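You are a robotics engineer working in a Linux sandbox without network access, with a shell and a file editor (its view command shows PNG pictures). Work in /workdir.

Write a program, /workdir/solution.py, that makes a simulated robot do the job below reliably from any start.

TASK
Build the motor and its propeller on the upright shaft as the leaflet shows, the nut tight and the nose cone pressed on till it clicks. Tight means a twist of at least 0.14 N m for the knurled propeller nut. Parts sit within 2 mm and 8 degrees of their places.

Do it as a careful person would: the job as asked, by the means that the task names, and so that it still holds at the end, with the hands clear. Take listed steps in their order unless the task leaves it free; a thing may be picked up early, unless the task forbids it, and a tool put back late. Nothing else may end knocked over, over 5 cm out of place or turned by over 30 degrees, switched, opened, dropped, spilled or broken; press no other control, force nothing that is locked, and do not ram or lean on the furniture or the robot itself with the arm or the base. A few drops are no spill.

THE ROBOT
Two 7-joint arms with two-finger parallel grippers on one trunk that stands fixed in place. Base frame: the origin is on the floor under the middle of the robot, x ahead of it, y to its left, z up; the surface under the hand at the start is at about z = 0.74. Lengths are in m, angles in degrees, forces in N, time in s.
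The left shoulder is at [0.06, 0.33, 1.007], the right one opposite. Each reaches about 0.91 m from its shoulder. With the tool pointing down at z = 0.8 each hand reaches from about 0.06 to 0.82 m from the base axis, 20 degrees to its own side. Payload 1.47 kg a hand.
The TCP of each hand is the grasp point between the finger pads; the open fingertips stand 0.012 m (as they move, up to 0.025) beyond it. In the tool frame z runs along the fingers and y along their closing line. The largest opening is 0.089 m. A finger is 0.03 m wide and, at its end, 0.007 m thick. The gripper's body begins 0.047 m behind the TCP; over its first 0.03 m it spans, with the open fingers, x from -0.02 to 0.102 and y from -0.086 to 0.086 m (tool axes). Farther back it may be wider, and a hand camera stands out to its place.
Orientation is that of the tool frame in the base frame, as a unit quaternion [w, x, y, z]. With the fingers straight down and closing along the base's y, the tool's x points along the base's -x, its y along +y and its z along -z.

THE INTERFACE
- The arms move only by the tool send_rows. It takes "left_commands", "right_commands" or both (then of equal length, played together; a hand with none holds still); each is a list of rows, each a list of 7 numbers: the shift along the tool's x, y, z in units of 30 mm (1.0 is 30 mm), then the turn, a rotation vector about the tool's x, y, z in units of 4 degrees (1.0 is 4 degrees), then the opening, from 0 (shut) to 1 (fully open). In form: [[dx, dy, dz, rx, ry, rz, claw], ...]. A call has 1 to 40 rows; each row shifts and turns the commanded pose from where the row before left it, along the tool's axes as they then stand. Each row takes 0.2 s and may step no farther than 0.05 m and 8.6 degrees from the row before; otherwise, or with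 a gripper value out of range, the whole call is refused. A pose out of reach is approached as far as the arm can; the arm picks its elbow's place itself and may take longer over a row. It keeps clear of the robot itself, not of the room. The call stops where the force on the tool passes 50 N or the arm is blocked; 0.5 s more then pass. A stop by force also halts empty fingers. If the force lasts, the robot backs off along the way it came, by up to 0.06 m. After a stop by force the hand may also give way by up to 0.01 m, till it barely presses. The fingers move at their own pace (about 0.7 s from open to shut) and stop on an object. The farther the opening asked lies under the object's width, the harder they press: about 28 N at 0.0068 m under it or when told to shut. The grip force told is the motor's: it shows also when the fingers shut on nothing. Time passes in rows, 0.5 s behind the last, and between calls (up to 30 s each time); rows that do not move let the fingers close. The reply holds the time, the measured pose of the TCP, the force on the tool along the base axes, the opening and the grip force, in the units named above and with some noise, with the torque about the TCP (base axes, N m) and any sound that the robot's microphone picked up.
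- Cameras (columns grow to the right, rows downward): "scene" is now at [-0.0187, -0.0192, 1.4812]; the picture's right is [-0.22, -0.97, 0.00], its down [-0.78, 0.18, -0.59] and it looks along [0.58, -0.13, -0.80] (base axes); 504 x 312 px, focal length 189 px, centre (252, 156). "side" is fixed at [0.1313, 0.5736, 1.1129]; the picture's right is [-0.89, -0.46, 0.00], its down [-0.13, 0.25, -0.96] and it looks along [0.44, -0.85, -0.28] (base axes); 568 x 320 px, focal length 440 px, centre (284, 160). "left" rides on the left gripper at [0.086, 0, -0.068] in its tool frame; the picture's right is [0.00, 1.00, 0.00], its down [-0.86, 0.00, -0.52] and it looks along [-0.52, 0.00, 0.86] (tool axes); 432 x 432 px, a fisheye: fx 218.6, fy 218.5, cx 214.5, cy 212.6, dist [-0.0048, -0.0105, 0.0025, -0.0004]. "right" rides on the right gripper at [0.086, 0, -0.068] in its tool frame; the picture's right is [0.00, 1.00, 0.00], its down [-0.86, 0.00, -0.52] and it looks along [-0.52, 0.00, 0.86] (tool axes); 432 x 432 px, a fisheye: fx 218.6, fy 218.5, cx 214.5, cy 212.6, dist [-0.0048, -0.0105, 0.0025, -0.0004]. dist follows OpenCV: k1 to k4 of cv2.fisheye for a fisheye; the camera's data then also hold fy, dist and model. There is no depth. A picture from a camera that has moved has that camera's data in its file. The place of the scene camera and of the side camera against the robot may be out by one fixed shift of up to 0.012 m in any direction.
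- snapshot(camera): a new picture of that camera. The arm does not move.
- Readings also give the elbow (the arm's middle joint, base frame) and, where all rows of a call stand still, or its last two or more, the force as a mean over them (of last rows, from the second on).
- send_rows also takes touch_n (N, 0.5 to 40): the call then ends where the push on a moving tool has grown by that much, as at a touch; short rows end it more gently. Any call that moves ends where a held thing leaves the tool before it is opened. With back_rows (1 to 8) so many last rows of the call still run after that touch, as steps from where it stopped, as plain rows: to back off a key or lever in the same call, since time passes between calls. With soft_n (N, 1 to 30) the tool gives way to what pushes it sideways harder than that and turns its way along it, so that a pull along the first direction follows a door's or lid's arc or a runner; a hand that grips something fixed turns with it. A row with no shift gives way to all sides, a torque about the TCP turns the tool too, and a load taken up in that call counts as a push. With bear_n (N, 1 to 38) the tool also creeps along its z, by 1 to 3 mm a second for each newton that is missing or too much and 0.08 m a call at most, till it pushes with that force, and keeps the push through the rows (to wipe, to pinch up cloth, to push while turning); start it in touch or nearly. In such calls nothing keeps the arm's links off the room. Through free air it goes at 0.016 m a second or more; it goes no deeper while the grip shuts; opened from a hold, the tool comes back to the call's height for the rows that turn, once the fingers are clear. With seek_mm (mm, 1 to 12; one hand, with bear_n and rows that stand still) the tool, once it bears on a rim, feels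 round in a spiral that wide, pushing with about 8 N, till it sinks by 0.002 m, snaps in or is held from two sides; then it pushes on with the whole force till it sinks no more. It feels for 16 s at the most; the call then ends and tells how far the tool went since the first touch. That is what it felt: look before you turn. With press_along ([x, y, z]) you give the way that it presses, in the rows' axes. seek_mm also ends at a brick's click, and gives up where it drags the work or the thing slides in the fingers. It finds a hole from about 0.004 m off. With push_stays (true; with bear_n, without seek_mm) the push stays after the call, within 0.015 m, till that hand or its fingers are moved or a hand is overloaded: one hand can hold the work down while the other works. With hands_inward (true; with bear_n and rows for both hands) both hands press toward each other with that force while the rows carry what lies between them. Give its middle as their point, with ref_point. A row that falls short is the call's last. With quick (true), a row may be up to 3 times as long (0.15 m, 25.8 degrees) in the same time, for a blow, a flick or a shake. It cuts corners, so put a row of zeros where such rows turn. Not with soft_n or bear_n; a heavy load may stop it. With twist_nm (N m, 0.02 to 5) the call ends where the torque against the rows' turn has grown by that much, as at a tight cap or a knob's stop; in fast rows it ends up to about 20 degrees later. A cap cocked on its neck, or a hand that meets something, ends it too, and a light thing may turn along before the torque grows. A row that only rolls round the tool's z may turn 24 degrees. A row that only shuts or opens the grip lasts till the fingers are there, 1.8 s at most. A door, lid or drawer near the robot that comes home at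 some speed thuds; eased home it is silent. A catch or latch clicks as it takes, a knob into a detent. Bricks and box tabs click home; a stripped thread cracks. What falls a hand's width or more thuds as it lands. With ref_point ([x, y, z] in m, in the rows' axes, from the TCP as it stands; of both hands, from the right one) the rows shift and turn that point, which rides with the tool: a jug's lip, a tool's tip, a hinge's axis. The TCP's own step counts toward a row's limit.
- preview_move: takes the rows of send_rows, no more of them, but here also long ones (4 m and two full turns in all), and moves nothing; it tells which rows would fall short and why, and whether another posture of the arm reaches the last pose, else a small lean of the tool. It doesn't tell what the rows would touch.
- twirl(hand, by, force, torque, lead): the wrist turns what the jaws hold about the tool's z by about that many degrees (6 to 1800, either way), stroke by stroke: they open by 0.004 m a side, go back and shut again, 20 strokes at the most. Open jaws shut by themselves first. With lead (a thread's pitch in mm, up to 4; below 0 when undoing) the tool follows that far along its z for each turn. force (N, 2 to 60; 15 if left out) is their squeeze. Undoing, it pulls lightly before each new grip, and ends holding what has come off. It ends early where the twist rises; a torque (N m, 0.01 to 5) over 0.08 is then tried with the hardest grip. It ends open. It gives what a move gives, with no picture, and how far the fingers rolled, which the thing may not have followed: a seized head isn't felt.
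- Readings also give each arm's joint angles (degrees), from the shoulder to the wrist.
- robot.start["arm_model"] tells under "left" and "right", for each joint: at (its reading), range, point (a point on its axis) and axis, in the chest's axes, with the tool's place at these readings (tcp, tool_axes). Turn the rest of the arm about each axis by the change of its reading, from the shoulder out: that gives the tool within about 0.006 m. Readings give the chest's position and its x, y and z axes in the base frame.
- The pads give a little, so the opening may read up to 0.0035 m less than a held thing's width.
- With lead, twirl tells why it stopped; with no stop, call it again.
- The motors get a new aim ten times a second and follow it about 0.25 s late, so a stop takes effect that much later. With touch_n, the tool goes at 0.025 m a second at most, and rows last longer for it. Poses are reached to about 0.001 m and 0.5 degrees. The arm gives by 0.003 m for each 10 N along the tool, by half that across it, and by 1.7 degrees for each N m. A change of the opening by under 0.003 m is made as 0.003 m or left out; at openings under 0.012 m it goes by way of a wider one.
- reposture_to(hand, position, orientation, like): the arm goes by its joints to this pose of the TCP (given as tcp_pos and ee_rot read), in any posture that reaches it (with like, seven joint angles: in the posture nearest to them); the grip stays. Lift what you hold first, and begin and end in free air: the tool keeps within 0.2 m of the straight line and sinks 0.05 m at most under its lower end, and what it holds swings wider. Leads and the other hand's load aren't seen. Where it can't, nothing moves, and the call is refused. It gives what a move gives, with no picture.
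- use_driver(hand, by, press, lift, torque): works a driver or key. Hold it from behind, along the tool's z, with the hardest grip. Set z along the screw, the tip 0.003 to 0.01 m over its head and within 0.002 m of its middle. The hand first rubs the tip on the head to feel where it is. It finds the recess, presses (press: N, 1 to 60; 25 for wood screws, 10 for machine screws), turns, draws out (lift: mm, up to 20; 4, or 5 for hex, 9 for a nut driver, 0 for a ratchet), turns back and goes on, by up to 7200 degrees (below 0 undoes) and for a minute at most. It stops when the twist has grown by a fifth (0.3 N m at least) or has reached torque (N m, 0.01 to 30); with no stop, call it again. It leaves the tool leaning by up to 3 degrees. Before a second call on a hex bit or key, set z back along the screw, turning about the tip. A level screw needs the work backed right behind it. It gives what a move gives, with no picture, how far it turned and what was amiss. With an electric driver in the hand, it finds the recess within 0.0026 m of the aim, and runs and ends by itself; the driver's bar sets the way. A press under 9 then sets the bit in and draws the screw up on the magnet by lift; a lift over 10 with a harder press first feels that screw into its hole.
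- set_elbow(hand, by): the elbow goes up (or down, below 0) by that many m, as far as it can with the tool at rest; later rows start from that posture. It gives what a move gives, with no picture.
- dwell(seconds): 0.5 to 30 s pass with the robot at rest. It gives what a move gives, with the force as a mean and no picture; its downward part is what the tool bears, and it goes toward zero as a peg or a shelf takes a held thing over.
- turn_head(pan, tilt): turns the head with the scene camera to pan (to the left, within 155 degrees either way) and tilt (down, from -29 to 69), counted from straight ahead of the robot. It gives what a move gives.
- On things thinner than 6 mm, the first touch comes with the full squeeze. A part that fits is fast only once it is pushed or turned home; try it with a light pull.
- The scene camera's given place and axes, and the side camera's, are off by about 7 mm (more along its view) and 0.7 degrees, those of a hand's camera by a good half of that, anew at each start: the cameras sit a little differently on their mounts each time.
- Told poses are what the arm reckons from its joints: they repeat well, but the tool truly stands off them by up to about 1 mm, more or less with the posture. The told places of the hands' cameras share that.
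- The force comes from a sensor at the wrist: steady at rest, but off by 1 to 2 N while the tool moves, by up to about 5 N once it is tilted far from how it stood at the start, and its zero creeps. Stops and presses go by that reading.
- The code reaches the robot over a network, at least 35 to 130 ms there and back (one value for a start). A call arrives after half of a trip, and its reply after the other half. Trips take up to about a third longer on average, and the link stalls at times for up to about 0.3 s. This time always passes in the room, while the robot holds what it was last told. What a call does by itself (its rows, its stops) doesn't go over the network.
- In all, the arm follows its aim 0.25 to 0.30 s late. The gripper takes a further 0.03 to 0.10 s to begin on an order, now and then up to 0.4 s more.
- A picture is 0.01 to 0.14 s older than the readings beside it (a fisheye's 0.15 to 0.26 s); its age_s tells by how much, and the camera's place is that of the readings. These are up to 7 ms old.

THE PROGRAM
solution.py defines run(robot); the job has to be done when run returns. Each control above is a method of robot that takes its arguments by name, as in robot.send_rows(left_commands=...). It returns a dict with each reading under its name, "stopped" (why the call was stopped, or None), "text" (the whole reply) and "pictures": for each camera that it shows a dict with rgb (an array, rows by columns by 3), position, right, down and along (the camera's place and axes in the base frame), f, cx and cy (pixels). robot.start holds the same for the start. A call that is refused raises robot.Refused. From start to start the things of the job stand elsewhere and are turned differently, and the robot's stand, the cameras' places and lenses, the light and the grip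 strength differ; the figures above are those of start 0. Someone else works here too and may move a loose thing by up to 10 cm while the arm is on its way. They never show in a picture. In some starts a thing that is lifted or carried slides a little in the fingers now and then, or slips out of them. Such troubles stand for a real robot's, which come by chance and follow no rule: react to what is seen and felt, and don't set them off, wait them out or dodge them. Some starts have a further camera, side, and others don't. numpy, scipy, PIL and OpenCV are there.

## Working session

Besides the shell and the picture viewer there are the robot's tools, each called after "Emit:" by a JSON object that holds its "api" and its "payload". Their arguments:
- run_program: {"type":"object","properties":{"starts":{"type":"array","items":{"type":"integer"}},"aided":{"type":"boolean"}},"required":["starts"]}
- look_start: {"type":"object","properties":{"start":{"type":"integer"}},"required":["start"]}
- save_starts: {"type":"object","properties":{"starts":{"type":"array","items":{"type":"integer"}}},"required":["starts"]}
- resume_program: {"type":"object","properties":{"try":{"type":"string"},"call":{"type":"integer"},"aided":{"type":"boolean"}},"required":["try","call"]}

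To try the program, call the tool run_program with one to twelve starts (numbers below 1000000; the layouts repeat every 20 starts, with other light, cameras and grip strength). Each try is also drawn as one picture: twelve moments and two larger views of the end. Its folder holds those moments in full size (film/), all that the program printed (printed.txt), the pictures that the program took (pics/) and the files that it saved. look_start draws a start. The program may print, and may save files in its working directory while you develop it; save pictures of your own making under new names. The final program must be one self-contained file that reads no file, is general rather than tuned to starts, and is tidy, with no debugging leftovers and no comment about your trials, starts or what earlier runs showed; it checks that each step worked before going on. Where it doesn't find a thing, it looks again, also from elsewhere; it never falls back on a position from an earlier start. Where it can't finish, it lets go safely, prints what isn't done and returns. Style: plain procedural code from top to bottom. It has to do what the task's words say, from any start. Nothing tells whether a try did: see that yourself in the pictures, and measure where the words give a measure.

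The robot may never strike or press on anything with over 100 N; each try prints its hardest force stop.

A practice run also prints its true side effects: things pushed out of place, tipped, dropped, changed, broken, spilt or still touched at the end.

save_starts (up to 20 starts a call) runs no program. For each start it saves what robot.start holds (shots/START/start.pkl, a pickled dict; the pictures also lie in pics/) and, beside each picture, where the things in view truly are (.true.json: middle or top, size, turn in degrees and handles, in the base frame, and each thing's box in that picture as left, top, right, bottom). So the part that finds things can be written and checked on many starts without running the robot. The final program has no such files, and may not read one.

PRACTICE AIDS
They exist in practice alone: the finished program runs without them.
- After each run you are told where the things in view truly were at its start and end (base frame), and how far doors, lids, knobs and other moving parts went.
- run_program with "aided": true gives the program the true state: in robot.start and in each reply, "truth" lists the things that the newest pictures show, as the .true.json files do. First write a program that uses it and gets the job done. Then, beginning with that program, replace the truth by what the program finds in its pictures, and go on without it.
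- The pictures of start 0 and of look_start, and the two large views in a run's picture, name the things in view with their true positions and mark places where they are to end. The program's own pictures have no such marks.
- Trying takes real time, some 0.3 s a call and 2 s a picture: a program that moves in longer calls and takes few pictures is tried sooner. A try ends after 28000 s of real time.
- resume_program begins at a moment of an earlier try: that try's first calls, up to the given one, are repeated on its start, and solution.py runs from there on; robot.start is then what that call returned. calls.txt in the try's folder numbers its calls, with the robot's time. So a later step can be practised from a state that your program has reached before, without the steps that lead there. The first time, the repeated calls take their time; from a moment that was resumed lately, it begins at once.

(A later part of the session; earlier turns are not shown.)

```bash
cd /workdir && cat src/b_vision.py
```

```text
# ---------------------------------------------------------------- pictures

def project(view, points):
    """Pixels of base-frame points in the hand's fisheye."""
    d = (points - view.eye) @ view.axes
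    off_axis = np.hypot(d[..., 0], d[..., 1]) + 1e-9
    angle = np.arctan2(off_axis, d[..., 2])
    lens = view.lens
    scale = angle * np.polyval([*lens["dist"][::-1], 1], angle * angle) / off_axis
    return d[..., :2] * scale[..., None] * [lens["f"], lens["fy"]] + [lens["cx"], lens["cy"]]


def sample(view, image, points, how=cv2.INTER_LINEAR):
    return cv2.remap(image, project(view, points).astype(np.float32), None, how)


def remount(view, mount):
    """Corrects the camera's told place by how it really sits on the hand."""
    told = np.array([view.lens[key] for key in ("right", "down", "along")]).T
    view.eye = 1000 * np.array(view.lens["position"]) + told @ mount[:3]
    view.axes = told @ turn(*mount[3:6])


def make_view(job, picture, tcp, rot, opening):
    view = SimpleNamespace(lens=picture, rgb=picture["rgb"].astype(np.float32))
    remount(view, job.mount)
    clear = np.zeros(view.rgb.shape[:2], np.uint8)
    cv2.circle(clear, (round(picture["cx"]), round(picture["cy"])), round(picture["f"]), 1, -1)
    in_the_way = [tcp + lattice(*box).reshape(-1, 3) @ rot.T for box in finger_boxes(opening)]
    if job.grasp is None:
        in_the_way += [p.at + points @ p.rot.T for p in job.parts if p.done for _, points in p.shape]
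    for points in in_the_way:
        cv2.fillConvexPoly(clear, cv2.convexHull(project(view, points).round().astype(np.int32)), 0)
    clear[int(project(view, tcp + rot @ [26, 0, -47])[1]) - 8:] = 0
    view.clear = clear > 0
    balance(view, job.grey)
    return view


def balance(view, grey):
    """Gives each pixel a tone: brightness against its surroundings, two colour ratios, and 1 if it shows the room."""
    red, green, blue = np.moveaxis(np.log(cv2.GaussianBlur(view.rgb, None, 0.7) / grey + 0.1), -1, 0)
    light = (red + green + blue) / 3
    filled = np.where(view.clear, light, np.median(light[view.clear]))
    around = cv2.medianBlur(np.clip(60 * filled + 150, 0, 255).astype(np.uint8), 121) / 60 - 2.5
    light -= np.maximum(around, -0.45)
    view.tone = np.dstack([light, red - green, (red + green) / 2 - blue, view.clear]).astype(np.float32)


def likeness(tone):
    """How well each pixel matches each of the kit's colours, from 0 to 1."""
    light, a, b, _ = np.moveaxis(tone, -1, 0)
    hue, strength = np.degrees(np.arctan2(b, a)), np.hypot(a, b)

    def hued(middle, spread, least):
        return ramp(abs(hue - middle), spread + 3, spread - 3) * ramp(strength, 0.6 * least, 1.4 * least)

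    pale = ramp(strength, 0.45, 0.3)
    neutral = ramp(strength, 0.2, 0.08)
    dark = ramp(light, -0.3, -0.6) * pale
    seal = ramp(a - 0.52 * b, 0.015, 0.045) * ramp(b, 0.05, -0.05) * ramp(light - 1.5 * b, -0.15, 0.1)
    white = ramp(light, 0.1, 0.35) * ramp(strength, 0.25, 0.15)
    return {"red": hued(33, 11, 0.35), "orange": hued(47, 11, 0.4), "copper": hued(53, 14, 0.22),
            "brass": hued(77, 11, 0.3), "green": hued(104, 14, 0.6), "blue": hued(-124, 15, 0.6),
            "white": white, "seal": seal, "steel": np.maximum(white, seal), "iron": np.maximum(dark, 0.7 * neutral),
            "black": np.maximum(dark, neutral * ramp(light, 0.3, 0.1)),
            "ground": ramp(abs(light), 0.5, 0.25) * pale}


def sees(view, point):
    return sample(view, view.tone, (point + ring(10, 0))[None])[..., 3].mean() > 0.7


def centre_rims(view, guess, radii, span):
    """The centre, at the height of the guess, of level circles with these radii whose edges show near it."""
    pixel = np.linalg.norm(guess - view.eye) / view.lens["f"]
    rim = np.vstack([ring(r, 0, 72) for r in radii])
    outward, weight = unit(rim), np.sqrt(np.repeat(radii, 72))
    opponent = np.array([[0.33, 0.33, 0.33], [1, -1, 0], [0.6, 0.6, -1.2]]).T

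    def best(trials, reach):
        points = guess + trials[:, None] * [1, 1, 0] + rim * (1 + trials[:, 2, None, None] / radii[0])
        outer, inner = (sample(view, view.rgb, points + s * reach * outward, cv2.INTER_CUBIC) for s in (1, -1))
        return trials[np.argmax(np.log1p(np.linalg.norm((outer - inner) @ opponent, axis=-1) / 10) @ weight)]

    shifts = np.arange(-span, span, 0.8 * pixel)
    found = best(lattice(shifts, shifts, [0]).reshape(-1, 3), 1.2 * pixel)
    for step in (0.4, 0.15, 0.05):
        found = best(found + step * pixel * lattice(*[range(-2, 3)] * 3).reshape(-1, 3), 0.7 * pixel)
    return guess + found * [1, 1, 0]


# ---------------------------------------------------------------- matching a part's shape to pictures

WINDOW = 128


def cut_window(view, part, centre):
    """An undistorted cut-out round a point, with what each pixel scores if a given piece of the part covers it."""
    along = unit(centre - view.eye)
    right = unit(np.cross(view.axes[:, 1], along))
    axes = np.array([right, np.cross(along, right), along]).T
    half = max(np.abs(points).max() for _, points in part.shape) + 20
    steps = np.linspace(-half, half, WINDOW)
    tone = sample(view, view.tone, centre + lattice(steps, steps, [0])[:, :, 0].swapaxes(0, 1) @ axes.T)
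    like, pixel = likeness(tone), steps[1] - steps[0]
    wrong = 0.3 + 0.7 * like["ground"]
    score = {colour: match - (1 - match) * wrong for colour, match in like.items()}
    dip = cv2.morphologyEx(tone[..., 0], cv2.MORPH_BLACKHAT, np.ones((int(10 / pixel) | 1,) * 2))
    score["hole"], score[None] = 6 * ramp(dip, 0.1, 0.6), 0 * wrong
    scores = [score[None], -like[part.shape[0][0]]] + [score[colour] for colour, _ in part.shape]
    return SimpleNamespace(eye=view.eye, axes=axes, focal=np.linalg.norm(centre - view.eye) / pixel, area=pixel ** 2,
                           scores=(np.array(scores) * tone[..., 3]).reshape(len(scores), -1),
                           clear=tone[..., 3].ravel())


def draw(window, part, at, rot):
    """Labels each pixel of a window: 0 is away from the part, 1 its fringe, 2 and up are its pieces."""
    outlines = []
    for _, points in part.shape:
        d = (at - window.eye + points @ rot.T) @ window.axes
        pixels = d[:, :2] / d[:, 2:] * window.focal + (WINDOW - 1) / 2
        outlines.append(cv2.convexHull((16 * pixels).astype(np.int32)))
    eye_height = (window.eye - at) @ rot[:, 2]
    labels = np.zeros((WINDOW, WINDOW), np.uint8)
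    for i in np.argsort([-abs((points[0, 2] + points[-1, 2]) / 2 - eye_height) for _, points in part.shape]):
        cv2.fillConvexPoly(labels, outlines[i], int(i) + 2, shift=4)
    return np.maximum(labels, cv2.dilate(labels, np.ones((9, 9), np.uint8)) > 0).ravel()


def match(windows, part, at, rot):
    """The area that the part explains in this pose, less the area that speaks against it."""
    pixels = np.arange(WINDOW * WINDOW)
    return sum(w.scores[draw(w, part, at, rot), pixels].sum() * w.area for w in windows)


def match_share(windows, part, at, rot):
    """From -1 to 1: how well the part matches as a whole, and in its telling colour."""
    labels = [draw(w, part, at, rot) for w in windows]
    scores = np.concatenate([w.scores[label, np.arange(label.size)] for w, label in zip(windows, labels)])
    clear, labels = np.concatenate([w.clear for w in windows]), np.concatenate(labels)
    colours = [None, None] + [colour for colour, _ in part.shape]
    solid = np.array([colour not in (None, "hole") for colour in colours])[labels]
    telling = np.array([colour == colours[2] for colour in colours])[labels]
    return min(scores[solid | (labels == 1)].sum() / (clear[solid].sum() + 1),
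               scores[telling | (labels == 1)].sum() / (clear[telling].sum() + 100) + 0.3)


def fit(windows, part, at, rot, moves, effort, sunk=lambda at, rot: 0):
    """Improves a pose by the given moves (rows of a shift and a turn about the part's middle)."""
    middle = UP * part.height / 2

    def posed(amounts):
        move = amounts @ moves
        new = turn(*move[3:]) @ rot
        return at + rot @ middle + move[:3] - new @ middle, new

    def cost(amounts):
        return len(windows) * part.width * sunk(*posed(amounts)) - match(windows, part, *posed(amounts))

    n = len(moves)
    simplex = np.vstack([np.zeros(n), np.eye(n)])
    result = minimize(cost, simplex[0], method="Nelder-Mead", bounds=[(-8, 8)] * n,
                      options=dict(initial_simplex=simplex, maxfev=effort * n, xatol=0.02, fatol=np.inf))
    return (-result.fun, *posed(result.x))


def resting_turns(part):
    """The ways in which a part can lie on a flat surface."""
    yaws = {"mount": (0, 30, 60), "propeller": range(0, 360, 10)}.get(part.kind, (0,))
    turns = [turn(z=yaw) for yaw in yaws]
    if part.kind in ("mount", "bell"):
        turns += [turn(z=yaw) @ turn(y=180) for yaw in yaws]
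    if part.kind in LYING_TILT:
        turns += [turn(z=yaw) @ turn(y=LYING_TILT[part.kind]) @ turn(z=45) for yaw in range(0, 360, 45)]
    return turns


def may_lean(job, heights, part, at, rot):
    """Whether there is an edge or another thing under the part that it could be leaning on."""
    return np.ptp(height_at(heights, part_points(part, at, rot)[:, None] + ring(6, 0, 6))) > 3


def fit_anyhow(job, views, part, spot):
    """The best pose of a part whose telling colour shows at this spot, and the share of it that matches."""
    views = sorted((v for v in views if sees(v, spot)), key=lambda v: np.linalg.norm(v.eye - spot))[:4]
    if len(views) < 2:
        return 0, spot, np.eye(3)
    moves = np.diag([4, 4, 4, 12, 12, 4 if part.kind == "propeller" else 12])
    windows = [cut_window(v, part, spot) for v in views]
    trials = []
    for rot in resting_turns(part):
        at = spot - rot @ part.shape[0][1].mean(0)
        at -= UP * gap_under(job, part, at, rot)
        trials.append(fit(windows, part, at, rot, moves[[0, 1, 5]], 10))

    def sunk(at, rot):
        return max(0, -2 - gap_under(job, part, at, rot))

    heights = height_map(job, part)
    results = []
    for _, at, rot in sorted(trials, key=lambda t: -t[0])[:3] + trials[:1]:
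        windows = [cut_window(v, part, at + rot[:, 2] * part.height / 2) for v in views]
        score, at, rot = fit(windows, part, at, rot, moves[[0, 1, 2, 5]], 25, sunk)
        if part.kind != "propeller" and may_lean(job, heights, part, at, rot):
            free = fit(windows, part, at, rot, moves, 40, sunk)
            free = fit(windows, part, *free[1:], -0.5 * moves, 40, sunk)
            if tilt_of(rot.T @ free[2]) > 7 and free[0] > 1.03 * score:
                score, at, rot = free[0] / 1.03, free[1], free[2]
        results.append((score, match_share(windows, part, at, rot), at, rot))
    _, share, at, rot = max(results, key=lambda r: r[0])
    if rot[2, 2] < 0 and part.kind not in ONE_WAY_UP:
        at, rot = at + rot[:, 2] * part.height, rot @ turn(x=180)
    floor = floor_height(job, part_points(part, at, rot)).max()
    if tilt_of(rot) < 1 and abs(at[2] - floor) < 4:
        at[2] = floor
    return share, at, rot


# ---------------------------------------------------------------- finding things

def find_board(job, view):
    """Finds the blue board with the grey disc on it, and takes the disc's colour as neutral."""
    step, centre = 3, view.eye * [1, 1, 0]
    span = np.arange(-540, 541, step)
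    points = centre + lattice(span, span, [BOARD_Z + 4])[:, :, 0]
    tone = sample(view, view.tone, points)
    blue = (ramp(tone[..., 2] - np.median(view.tone[view.clear, 2]), -0.05, -0.17) - 0.5) * tone[..., 3]
    around = lattice(span, span, [0])[60:-60, 60:-60, 0]
    best = (-1,)
    for yaw in range(-30, 31, 2):
        floor = floor_height(SimpleNamespace(shaft=0 * UP, board_yaw=yaw), around)
        board = (floor == BOARD_Z).astype(np.float32)
        pattern = 2 * board - cv2.dilate((floor > TABLE_Z).astype(np.float32), np.ones((15, 15)))
        response = cv2.filter2D(blue.astype(np.float32), -1, pattern, borderType=cv2.BORDER_CONSTANT)
        best = max(best, (2 * response.max() / np.abs(pattern).sum(), yaw, response.argmax()))
    job.shaft, job.board_yaw = points.reshape(-1, 3)[best[2]] * [1, 1, 0], best[1]
    return best[0] > 0.5


def calibrate(job, views):
    """Works out how the camera sits on the hand, from the parts on their pegs as seen from several sides."""
    marks = [p for p in job.parts if p.peg and p.kind not in ("propeller", "spacer")]
    start, start_yaw = job.shaft, job.board_yaw

    def apply(x):
        job.mount, job.shaft, job.board_yaw = x[:6], start + [*x[6:8], 0], start_yaw + x[8]
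        for view in views:
            remount(view, job.mount)

    def top(part):
        return from_board(job, *part.peg, PEG_Z + part.height)

    def ray(view, point):
        return unit(point - view.eye) @ view.axes * view.lens["f"]

    def errors(x):
        apply(x)
        return np.concatenate([ray(view, top(part)) - seen for view, part, seen in sightings]
                              + [0.02 * x[:3], 0.1 * x[3:6]])

    x = np.zeros(9)
    for span, tolerance in ((16, 1.0), (4, 0.4)):
        sightings = [(view, part, ray(view, centre_rims(view, top(part), [part.width / 2, 3.3], span)))
                     for view in views for part in marks
                     if sees(view, top(part)) and unit(view.eye - top(part))[2] > 0.7]
        result = least_squares(errors, x, loss="soft_l1", f_scale=tolerance)
        x = result.x
        apply(x)
    return len(sightings) >= 10 and np.median(np.abs(result.fun)) < 0.5


def centre_stand(job, view):
    """The middle of the stand's disc, from its edge against the blue in a picture from right above."""
    outward, radii = ring(1, 0, 120), np.arange(DISC_RADIUS - 8, DISC_RADIUS + 8, 0.2)
    warmth = sample(view, view.tone, job.shaft + UP * DISC_Z + radii[:, None, None] * outward)[..., 2]
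    inner, outer = warmth[:15].mean(0), warmth[-15:].mean(0)
    edge = radii[0] + 0.2 * ramp(warmth, 0.8 * outer + 0.2 * inner, 0.2 * outer + 0.8 * inner + 1e-6).sum(0)
    good = inner - outer > 0.7 * np.median(inner - outer)
    x = least_squares(lambda x: (outward[:, :2] @ x[:2] + x[2] - edge)[good], [0, 0, DISC_RADIUS],
                      loss="soft_l1", f_scale=0.3).x
    return job.shaft + [x[0], x[1], 0]


LEAFLET_LEAN, LEAFLET_WIDTH = 27, 420


def find_leaflet(job, views):
    """The leaflet's lower edge as (middle, yaw): the leaning plane on which the pictures show the same print."""
    across, rise = np.arange(-450, 451, 6), np.arange(6, 150, 6)
    sheet = lattice([0], across, rise)[0] @ turn(y=LEAFLET_LEAN).T
    prints = [(cv2.GaussianBlur(v.tone[..., 0], None, 1.5) - cv2.GaussianBlur(v.tone[..., 0], None, 5))
              * cv2.erode(v.tone[..., 3], np.ones((15, 15))) for v in views]
    best = (-np.inf,)
    for distance in range(BOARD_X[1], BOARD_X[1] + 160, 4):
        for yaw in job.board_yaw + np.arange(-24, 25, 2):
            origin = from_board(job, distance, 0, TABLE_Z)
            points = origin + sheet @ turn(z=yaw).T
            seen = np.clip([sample(v, p, points) for v, p in zip(views, prints)], -0.1, 0.1)
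            agreement = ((seen.sum(0) ** 2 - (seen ** 2).sum(0)) / ((seen != 0).sum(0) + 1) ** 2).sum(1)
            if agreement.sum() > best[0]:
                best = (agreement.sum(), origin, yaw, agreement)
    _, origin, yaw, agreement = best
    covered = np.convolve(agreement, np.ones(LEAFLET_WIDTH // 6), "same")
    return origin + turn(z=yaw)[:, 1] * across[covered > 0.99 * covered.max()].mean(), yaw


def leaflet_height(job, points):
    middle, yaw = job.leaflet
    x, y, _ = np.moveaxis((points - middle) @ turn(z=yaw), -1, 0)
    return TABLE_Z + np.where(abs(y) < LEAFLET_WIDTH / 2 + 25, x / np.tan(np.radians(LEAFLET_LEAN)), 0)


def colour_spots(job, views, part):
    """Places on the board and the table where the part's telling colour shows, the likeliest first."""
    step = 3
    points = lattice(np.arange(*TABLE_X, step), np.arange(*TABLE_Y, step), [0])[:, :, 0]
    points = job.shaft + points @ turn(z=job.board_yaw).T
    points[..., 2] = floor_height(job, points) + part.height / 2
    tones = np.array([sample(view, view.tone, points) for view in views])
    weights = tones[..., 3] * [unit(view.eye - points)[..., 2] ** 6 for view in views] + 1e-9
    free = (leaflet_height(job, points) <= TABLE_Z + 5) & (tones[..., 3].sum(0) >= 2)
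    free &= np.linalg.norm((points - job.shaft)[..., :2], axis=-1) > 36
    share = (np.average(likeness(tones)[part.shape[0][0]], 0, weights) * free).astype(np.float32)
    blur = 0.35 * part.width / step
    peaks = (cv2.GaussianBlur(share, None, blur) - cv2.GaussianBlur(share, None, 2.5 * blur)) * free
    for other in job.parts:
        if other is not part and other.at is not None:
            peaks[np.linalg.norm((points - other.at)[..., :2], axis=-1) < other.width / 2 + 3] = 0
    spots = []
    while len(spots) < 8 and peaks.max() > 0.04:
        spots.append(points.reshape(-1, 3)[peaks.argmax()])
        peaks[np.linalg.norm(points - spots[-1], axis=-1) < 0.5 * part.width + 15] = 0
    return spots


def spot_part(job, views, part):
    """Looks for a part in these pictures and notes its pose; its place is None if it does not show."""
    others = [middle_of(p) for p in job.parts if p is not part and p.at is not None]
    best = (0.35, None, np.eye(3))
    for spot in colour_spots(job, views, part):
        share, at, rot = fit_anyhow(job, views, part, spot)
        taken = any(np.linalg.norm(at + rot[:, 2] * part.height / 2 - other) < 12 for other in others)
        if share > best[0] and not taken and -8 < gap_under(job, part, at, rot) < 30:
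            best = (share, at, rot)
        if best[0] > 0.6:
            break
    _, part.at, part.rot = best


def confirm(views, part):
    """Centres a part where it is expected, and tells whether it really is there."""
    middle = middle_of(part)
    views = sorted((v for v in views if sees(v, middle)), key=lambda v: np.linalg.norm(v.eye - middle))[:2]
    windows = [cut_window(v, part, middle) for v in views]
    if not windows:
        return False
    _, at, rot = fit(windows, part, part.at, part.rot, np.diag([2, 2, 0, 0, 0, 2])[[0, 1, 5]], 30)
    if match_share(windows, part, at, rot) < 0.2:
        return False
    part.at, part.rot = at, rot
    return True


def centre_upright(view, part, foot):
    """Where exactly an upright part has its foot, from a close picture."""
    if part.kind in ("stator", "cone"):
        window = cut_window(view, part, foot + UP * part.height / 2)
        return fit([window], part, foot, np.eye(3), 2 * np.eye(6)[:2], 40)[1]
    radii = [part.width / 2, 8.2 if part.kind == "mount" else 3.3]
    return centre_rims(view, foot + UP * part.height, radii, 5) - UP * part.height
```

```bash
cd /workdir && cat src/c_plan.py src/d_move.py
```

```text
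# ---------------------------------------------------------------- planning

MAP_CORNER, MAP_STEP, MAP_SIZE = np.array([0, -900]), 2, (550, 750)
CLUTTER_Y, CLUTTER_Z = BOARD_Y[1] + 50, TABLE_Z + 50  # other people's things lie past the board's left end
WORK_YAW, WORK_TILT = 90, 25  # at this tilt the camera looks down and the shaft passes the gripper's body
TRAVEL_Z = TIP_Z + 58
BODY_SKIN = box_skins(BODY_BOXES, 14)


def is_roof(part):
    return part.kind == "propeller" and part.done


def height_map(job, without, blades=True):
    """The top of everything known on the table, but for one part and, if so told, the mounted propeller."""
    cells = lattice(*(MAP_CORNER[i] + MAP_STEP * np.arange(MAP_SIZE[i]) for i in (0, 1)), [0])[:, :, 0]
    heights = np.maximum(floor_height(job, cells), np.minimum(leaflet_height(job, cells), TABLE_Z + 380))
    heights = np.maximum(heights, CLUTTER_Z * (to_board(job, cells)[..., 1] > CLUTTER_Y)).astype(np.float32)
    pieces = [job.shaft + ring(8, TIP_Z)]
    for part in job.parts:
        if part.peg:
            rests = (-75, 0, 75) if part.kind == "propeller" else (0,)
            pieces += [from_board(job, part.peg[0], part.peg[1] + y, 0) + ring(5, PEG_Z) for y in rests]
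        if part.at is not None and part is not without and (blades or not is_roof(part)):
            pieces += [part.at + points @ part.rot.T for _, points in part.shape]
    for points in pieces:
        outline = cv2.convexHull(((points[:, :2] - MAP_CORNER) / MAP_STEP).round().astype(np.int32)[:, ::-1].copy())
        heights = np.maximum(heights, cv2.fillConvexPoly(np.zeros_like(heights), outline, points[:, 2].max()))
    return heights


def height_at(heights, points):
    cell = np.clip(((points[..., :2] - MAP_CORNER) / MAP_STEP).round().astype(int), 0, np.array(MAP_SIZE) - 1)
    return heights[cell[..., 0], cell[..., 1]]


def widened(heights, margin):
    size = 2 * round(margin / MAP_STEP) + 1
    return cv2.dilate(heights, cv2.getStructuringElement(cv2.MORPH_ELLIPSE, (size, size)))


def obstacle_maps(job, part, blades=True):
    heights = height_map(job, part, blades)
    return {margin: widened(heights, margin) for margin in (0, 2, 6, 16)}


def intrusion(heights, points, headroom=0):
    return max(0, (height_at(heights, points) + headroom - points[:, 2]).max())


def crowding(maps, fingers, tcp, rot):
    """A cost for how close the gripper comes to other things; 100 or more where it would hit them."""
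    fingers, body = tcp + fingers @ rot.T, tcp + BODY_SKIN @ rot.T
    return (100 * (intrusion(maps[0], fingers) + intrusion(maps[2], body, 2) > 0)
            + 6 * ramp(intrusion(maps[2], fingers), 0, 2) + 2 * ramp(intrusion(maps[6], fingers), 0, 4)
            + 6 * ramp(intrusion(maps[6], body, 8), 0, 4) + 2 * ramp(intrusion(maps[16], body, 16), 0, 8))


def way_past_blades(job, points, sideways):
    """How far these points have to shift before they can rise past the mounted propeller; None if they can't."""
    for roof in filter(is_roof, job.parts):
        for shift in range(0, 81, 8):
            x, y, z = ((points + shift * sideways - middle_of(roof)) @ roof.rot).T
            z = z[(abs(x) < 142) & (abs(y) < 17)]
            if np.any(abs(z) < 14):
                return None
            if np.all(z > 0):
                return shift * sideways
        return None
    return 0 * sideways


def stretch(job, tcp, rot):
    """How far the arm has to stretch from the shoulder to the wrist."""
    to_wrist = tcp - 247 * rot[:, 2] - job.shoulder
    return np.linalg.norm(to_wrist - 76 * unit(to_wrist - (to_wrist @ rot[:, 2]) * rot[:, 2]))


def strain(job, tcp, yaw, tilt):
    """A cost for how awkward a pose is for the arm, which likes the camera turned somewhat to the left."""
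    off, reach = yaw - heading(tcp - job.shoulder), stretch(job, tcp, tool_axes(yaw, tilt))
    sideways = max(0, abs(tilt - 15) - 20) * abs(np.sin(np.radians(off)))
    return (abs(off - 65) / 60 + 100 * (abs(off) > 150) + sideways / 6
            + max(0, reach - 600) ** 2 / 150 + min(max(0, 240 - reach) ** 2 / 300, 60))


def lean_in(yaw, rot):
    """The angle from the vertical to a part's axis, toward the side of yaw."""
    return np.degrees(np.arctan2(rot[:, 2] @ turn(z=yaw)[:, 0], rot[2, 2]))


def holds_on(part):
    """Where the pads can take a part: its width there, the lines of contact, the point at which they should end
    and how far they should reach past it, and a direction that they must close square to, all in its own frame."""
    low, high = part.band
    line = np.linspace(low, high, 9)[:, None] * UP
    if tilt_of(part.rot) < 45:
        return [(part.width, line, part.pad_end * UP, 0, np.array([1, 0, 0]) if part.kind == "propeller" else UP)]
    if part.kind == "mount":
        sides = [turn(z=45 + 90 * i)[:, 0] for i in range(4)]
        return [(54, 23 * side + np.linspace(0, 4, 9)[:, None] * UP, 23 * side + 2 * UP, 8, side) for side in sides]
    return [(part.width, line, line.mean(0), 6, UP)]


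def list_grasps(job, part, tilts):
    """All ways to take a part from where it lies, each with a cost."""
    maps, outline = obstacle_maps(job, part, blades=False), part_points(part, part.at, part.rot)
    azimuth = heading(part.at - job.shoulder)
    first_yaw = heading(part.rot[:, 2] if 5 < tilt_of(part.rot) < 175 else part.rot[:, 0])
    grasps = []
    for (width, line, point, bite, square), spare in product(holds_on(part), (16, 8)):
        fingers = box_skins(finger_boxes(width + spare), 6)
        shut_tips = box_skins(finger_boxes(width)[::4], 6)
        contact = part.at + line @ part.rot.T
        for yaw, tilt, pad_x in product(azimuth + wrap(first_yaw - azimuth + np.arange(0, 360, 15)), tilts, (0, -6, -11)):
            rot = tool_axes(yaw, tilt)
            skew = np.degrees(np.arcsin(np.clip(np.abs(rot[:, 1] @ part.rot @ np.c_[UP, square]).max(), 0, 1)))
            if skew > (5 if part.kind == "propeller" else 27):
                continue
            tcp = part.at + part.rot @ point - rot @ [pad_x, 0, fingertip(width) - bite]
            raised = intrusion(maps[0], tcp + shut_tips @ rot.T, 0.7)
            tcp = tcp + UP * raised
            x, _, z = ((contact - tcp) @ rot).T
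            overlap = np.ptp(line[:, 2]) * np.mean(ramp(np.minimum(15 - abs(x), fingertip(width) - z), 0, 3))
            aside = way_past_blades(job, np.vstack([outline, tcp + np.vstack([fingers, BODY_SKIN]) @ rot.T]),
                                    -np.sign(tilt - 1) * turn(z=yaw)[:, 0])
            if aside is None:
                continue
            cost = (8 / (overlap + 0.05) + abs(pad_x) / 15 + skew / 6 + 2 * (spare < 16) + np.linalg.norm(aside) / 20
                    + max(crowding(maps, fingers, tcp + s * aside, rot) for s in np.linspace(0, 1, 1 + 4 * aside.any()))
                    + strain(job, tcp + aside, yaw, tilt))
            if cost < 100:
                grasps.append(SimpleNamespace(cost=cost, yaw=yaw, tilt=tilt, width=width, opening=width + spare,
                                              aside=aside, grounded=raised > 0,
                                              held=(part.at - tcp) @ rot, held_rot=rot.T @ part.rot))
    return grasps


def grasp_tcp(part, grasp):
    return part.at - tool_axes(grasp.yaw, grasp.tilt) @ grasp.held


def way_to(job, part, grasp):
    tcp = grasp_tcp(part, grasp)
    return route(job, tcp + grasp.aside, grasp.yaw, grasp.tilt) + [(tcp, grasp.yaw, grasp.tilt)]


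def threading_yaw(job, part, grasp):
    """The hand's yaw at the shaft that lines up the mount's arms and the blades with the board, as in the leaflet."""
    yaw = job.board_yaw + WORK_YAW
    if part.kind in ("mount", "propeller"):
        yaw -= wrap(heading(tool_axes(0, grasp.tilt) @ grasp.held_rot[:, 0]), 90)
    return yaw


def plan_pick(job, part):
    """How to take an upright part so that it can go straight onto the shaft."""
    grasps = list_grasps(job, part, (0, 12, WORK_TILT, 35))
    for grasp in grasps:
        grasp.cost += (abs(grasp.tilt - WORK_TILT) / 12 + abs(threading_yaw(job, part, grasp) - WORK_YAW) / 20
                       + 3 * sum(abs(wrap(grasp.yaw - yaw, 180)) < 25 for yaw in job.failed_yaws))
    for grasp in sorted(grasps, key=lambda g: g.cost)[:60:3]:
        if can_follow(job, way_to(job, part, grasp)):
            return grasp
    return None


def plan_laydown(job, part, grasp, tilt):
    """Free, flat places to set a held part down with the hand at this tilt, as (tcp, yaw), the best first."""
    maps = obstacle_maps(job, part)
    spots = np.array([from_board(job, x, y, 0) for x in range(-195, 81, 25) for y in range(-390, 271, 30)])
    spots[:, 2] = floor_height(job, spots)
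    room = min(np.abs(part_points(part, 0, np.eye(3))).max(), 40) + 22
    level = height_at(widened(maps[0], room), spots) <= spots[:, 2]
    level &= height_at(-widened(-maps[0], room), spots) >= spots[:, 2]
    fingers = box_skins(finger_boxes(grasp.width + 10), 6)
    places = []
    for spot, off in product(spots[level], range(-145, 146, 29)):
        yaw = heading(spot - job.shoulder) + off
        rot = tool_axes(yaw, tilt)
        points = part_points(part, rot @ grasp.held, rot @ grasp.held_rot)
        tcp = spot - [*points.mean(0)[:2], min(points[:, 2].min(), (fingers @ rot[2]).min() - 1)]
        cost = (crowding(maps, fingers, tcp, rot) + strain(job, tcp, yaw, tilt) + np.linalg.norm(spot - part.at) / 200
                + 3 * ramp(to_board(job, spot)[0], TABLE_X[0] + 170, TABLE_X[0] + 60))
        if cost < 100 and intrusion(maps[2], tcp + points) < 1:
            places.append((cost, tcp, yaw))
    return [place[1:] for place in sorted(places, key=lambda place: place[0])]


def lowest_heights(job, part, poses):
    """How low the TCP can stay along these poses with the hand and the part in it clear of everything."""
    heights = np.maximum(widened(height_map(job, part), 18), BOARD_Z + 30)
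    skin = np.vstack([BODY_SKIN, box_skins(finger_boxes(job.grasp.width), 8),
                      part_points(part, job.grasp.held, job.grasp.held_rot)])
    needed = [intrusion(heights, at_height(pose, 0) + skin @ tool_axes(*pose[3:]).T, 12) for pose in poses]
    needed = np.minimum(maximum_filter1d(needed, 3), TRAVEL_Z + 30)
    return np.minimum(np.maximum.accumulate(needed), np.maximum.accumulate(needed[::-1])[::-1])


def plan_turnover(job, part):
    """How to take a part that is tilted, overturned or hemmed in, and where to set it down nearer to upright."""
    grasps = list_grasps(job, part, (-35, -25, -12, 0, 12, 25, 35, 48, 60))
    for grasp in grasps:
        lean = lean_in(grasp.yaw, part.rot)
        if abs(lean) > 150:
            side = 1 if grasp.tilt < 12 else -1
            lean = wrap(lean - side * LYING_TILT[part.kind])
        grasp.end_tilt = np.clip(grasp.tilt + lean, -35, 60)
        rot = tool_axes(0, grasp.end_tilt)
        lowest = part_points(part, rot @ grasp.held, rot @ grasp.held_rot)[:, 2].min()
        drop = lowest - min(rot[2] @ [x, 0, fingertip(grasp.width)] for x in (-15, 15))
        grasp.cost += (min(((grasp.tilt + lean - grasp.end_tilt) / 8) ** 2, 25) + max(drop, 0) / 3
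                       + (abs(grasp.tilt - 15) + abs(grasp.end_tilt - 15)) / 40
                       + 3 * sum(abs(grasp.yaw - yaw) < 25 for yaw in job.failed_yaws))
    for grasp in sorted(grasps, key=lambda g: g.cost)[:60:3]:
        way_in = way_to(job, part, grasp)
        if can_follow(job, way_in):
            for tcp, yaw in plan_laydown(job, part, grasp, grasp.end_tilt)[:60:5]:
                if can_follow(job, way_in + route(job, tcp, yaw, grasp.end_tilt, way_in[-1])):
                    return grasp, tcp, yaw
    raise Trouble(f"the hand can't get at the {part.name}")


# ---------------------------------------------------------------- moving

class Trouble(Exception):
    """A step did not work out."""


def quaternion_axes(quaternion):
    return Rotation.from_quat(np.roll(quaternion, -1)).as_matrix()


def note(job, reply):
    job.tcp, job.rot = 1000 * np.array(reply["right_tcp_pos"]), quaternion_axes(reply["right_ee_rot"])
    job.force, job.opening = np.array(reply["right_force"]), 1000 * reply["right_width"]
    job.elbow, job.joints = 1000 * np.array(reply["right_elbow"]), reply["right_joint angles"]
    job.stopped, job.heard = reply.get("stopped"), str(reply.get("heard"))


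def step_row(at, rot, next_at, next_rot, opening):
    shift = rot.T @ (next_at - at) / 30
    twist = Rotation.from_matrix(rot.T @ next_rot).as_rotvec(degrees=True) / 4
    return [float(v) for v in (*shift, *twist, min(opening / WIDEST, 1))]


def in_steps(job, path, step, swing):
    """From the arm's present aim through poses given as (tcp, yaw, tilt), in steps of x, y, z, yaw and tilt."""
    poses = [np.hstack([job.aim, job.yaw, job.tilt])]
    for goal in map(np.hstack, path):
        gap = goal - poses[-1]
        count = int(max(np.linalg.norm(gap[:3]) / step, np.linalg.norm(gap[3:]) / swing)) + 1
        poses += list(np.linspace(poses[-1], goal, count + 1)[1:])
    return np.array(poses)


def path_rows(job, path, step, swing):
    poses = [(job.aim, job.aim_rot)] + [(p[:3], tool_axes(*p[3:])) for p in in_steps(job, path, step, swing)[1:]]
    return [step_row(*a, *b, job.claw) for a, b in zip(poses, poses[1:])]


def can_follow(job, path):
    try:
        reply = job.robot.preview_move(right_commands=path_rows(job, path, 200, 30))
    except job.robot.Refused:
        return False
    return "right hand would fall short" not in reply


def follow(job, path, step=45, settle=False, **options):
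    """Moves through the poses and tells whether the arm got to the last without being stopped."""
    rows = path_rows(job, path, step, 7.5)
    if settle:
        rows += [[0] * 6 + rows[-1][6:]] * 2
    for first in range(0, len(rows), 40):
        note(job, job.robot.send_rows(right_commands=rows[first:first + 40], **options))
        if job.stopped:
            break
    at, yaw, tilt = path[-1]
    rot = tool_axes(yaw, tilt)
    error = Rotation.from_matrix(rot.T @ job.rot).as_rotvec(degrees=True)
    arrived = not job.stopped and np.linalg.norm(job.tcp - at) < 4 and np.linalg.norm(error) < 2
    if arrived:
        job.aim, job.aim_rot, job.yaw, job.tilt = (at + job.tcp) / 2, rot @ turn(*error / 2), yaw, tilt
    else:
        adopt_pose(job, (job.yaw + yaw) / 2)
    return arrived


def adopt_pose(job, near_yaw):
    """Takes the measured pose as the arm's aim."""
    job.aim, job.aim_rot = job.tcp, job.rot
    job.yaw = near_yaw + wrap(heading(job.rot[:, 1]) + 90 - near_yaw)
    job.tilt = np.degrees(np.arctan2(job.rot[2, 0], -job.rot[2, 2]))


def go(job, at, **options):
    return follow(job, [(at, job.yaw, job.tilt)], **options)


def at_height(point, z):
    return np.array([point[0], point[1], z])


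def route(job, tcp, yaw, tilt, start=None):
    """Straight up, across above the shaft with the hand hanging fairly straight, and straight down."""
    here, here_yaw, here_tilt = start or (job.aim, job.yaw, job.tilt)
    swung = min(tilt, here_tilt) < -5 or max(tilt, here_tilt) > 40
    over_here, over_there = (at_height(p, max(p[2], TRAVEL_Z + 30 * swung)) for p in (here, tcp))
    poses = [(here, here_yaw, here_tilt), (over_here, here_yaw, here_tilt),
             (over_here, here_yaw, np.clip(here_tilt, 0, 35)), (over_there, yaw, np.clip(tilt, 0, 35)),
             (over_there, yaw, tilt), (tcp, yaw, tilt)]
    legs = [b for a, b in zip(poses, poses[1:]) if np.abs(np.hstack(a) - np.hstack(b)).max() > 2]
    return legs[:-1] + poses[-1:]


def follow_legs(job, legs, step):
    """Moves through free air leg by leg, and keeps the elbow from swinging out to the side."""
    for leg in legs:
        if not follow(job, leg, step, settle=leg is legs[-1]):
            raise Trouble(job.stopped or "the arm fell short of where it was sent")
        if job.elbow[1] < job.shoulder[1] - 100 and abs(job.joints[2]) > 25:
            note(job, job.robot.set_elbow(hand="right", by=0.15))
            adopt_pose(job, job.yaw)


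def travel(job, tcp, yaw, tilt):
    follow_legs(job, [[pose] for pose in route(job, tcp, yaw, tilt)], 45)


def carry(job, part, tcp, yaw, tilt):
    """Takes the held part to a pose, calmly and no higher than need be."""
    poses = in_steps(job, [(at_height(at, job.aim[2]), *angles) for at, *angles in route(job, tcp, yaw, tilt)], 18, 5)
    poses[:, 2] = lowest_heights(job, part, poses)
    path = [(pose[:3], *pose[3:]) for pose in poses] + [(tcp, yaw, tilt)]
    follow_legs(job, [path[first:first + 12] for first in range(0, len(path), 12)], 20)


def grip(job, opening):
    job.claw = opening
    note(job, job.robot.send_rows(right_commands=[[0] * 6 + [float(min(opening / WIDEST, 1))]] * 3))


def untwist(job, tcp):
    """Brings the arm, in free air, into its plain elbow-up posture with the hand at this place."""
    azimuth, rot = heading(tcp - job.shoulder), tool_axes(WORK_YAW, WORK_TILT)
    note(job, job.robot.reposture_to(hand="right", position=(tcp / 1000).tolist(),
                                     orientation=np.roll(Rotation.from_matrix(rot).as_quat(), 1).tolist(),
                                     like=[float(azimuth) - 25, 10, 20, 90, 20, 70, float(azimuth) - 110]))
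    adopt_pose(job, WORK_YAW)


def untwist_over_shaft(job):
    go(job, at_height(job.aim, TRAVEL_Z + 50))
    untwist(job, job.shaft + UP * (TRAVEL_Z + 50))


def park_left_arm(job):
    start = job.robot.start
    at, rot = 1000 * np.array(start["left_tcp_pos"]), quaternion_axes(start["left_ee_rot"])
    goal = job.shoulder * [1, -1, 1] + [240, 120, 45]
    poses = [(at + (goal - at) * s, turn(z=30 * s) @ rot) for s in np.linspace(0, 1, 17)]
    job.robot.send_rows(left_commands=[step_row(*a, *b, WIDEST) for a, b in zip(poses, poses[1:])])


def take_picture(job):
    return make_view(job, job.robot.snapshot(camera="right")["pictures"]["right"], job.tcp, job.rot, job.opening)


def look_down(job, point, yaw=None, z=TRAVEL_Z):
    """A picture with the camera over a point, or as near to that as the arm reaches."""
    yaw = heading(point - job.shoulder) + 60 if yaw is None else yaw
    rot = tool_axes(yaw, WORK_TILT)
    tcp = at_height(point - 50 * turn(z=yaw)[:, 0], z)
    tcp[0] = max(tcp[0], job.shoulder[0] + 270)
    while stretch(job, tcp, rot) > 610 or job.leaflet and leaflet_height(job, tcp + ring(120, 0)).max() > z + 30:
        tcp -= 10 * unit(at_height(tcp - job.shoulder, 0))
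    job.claw = WIDEST
    travel(job, tcp, yaw, WORK_TILT)
    return take_picture(job)
```

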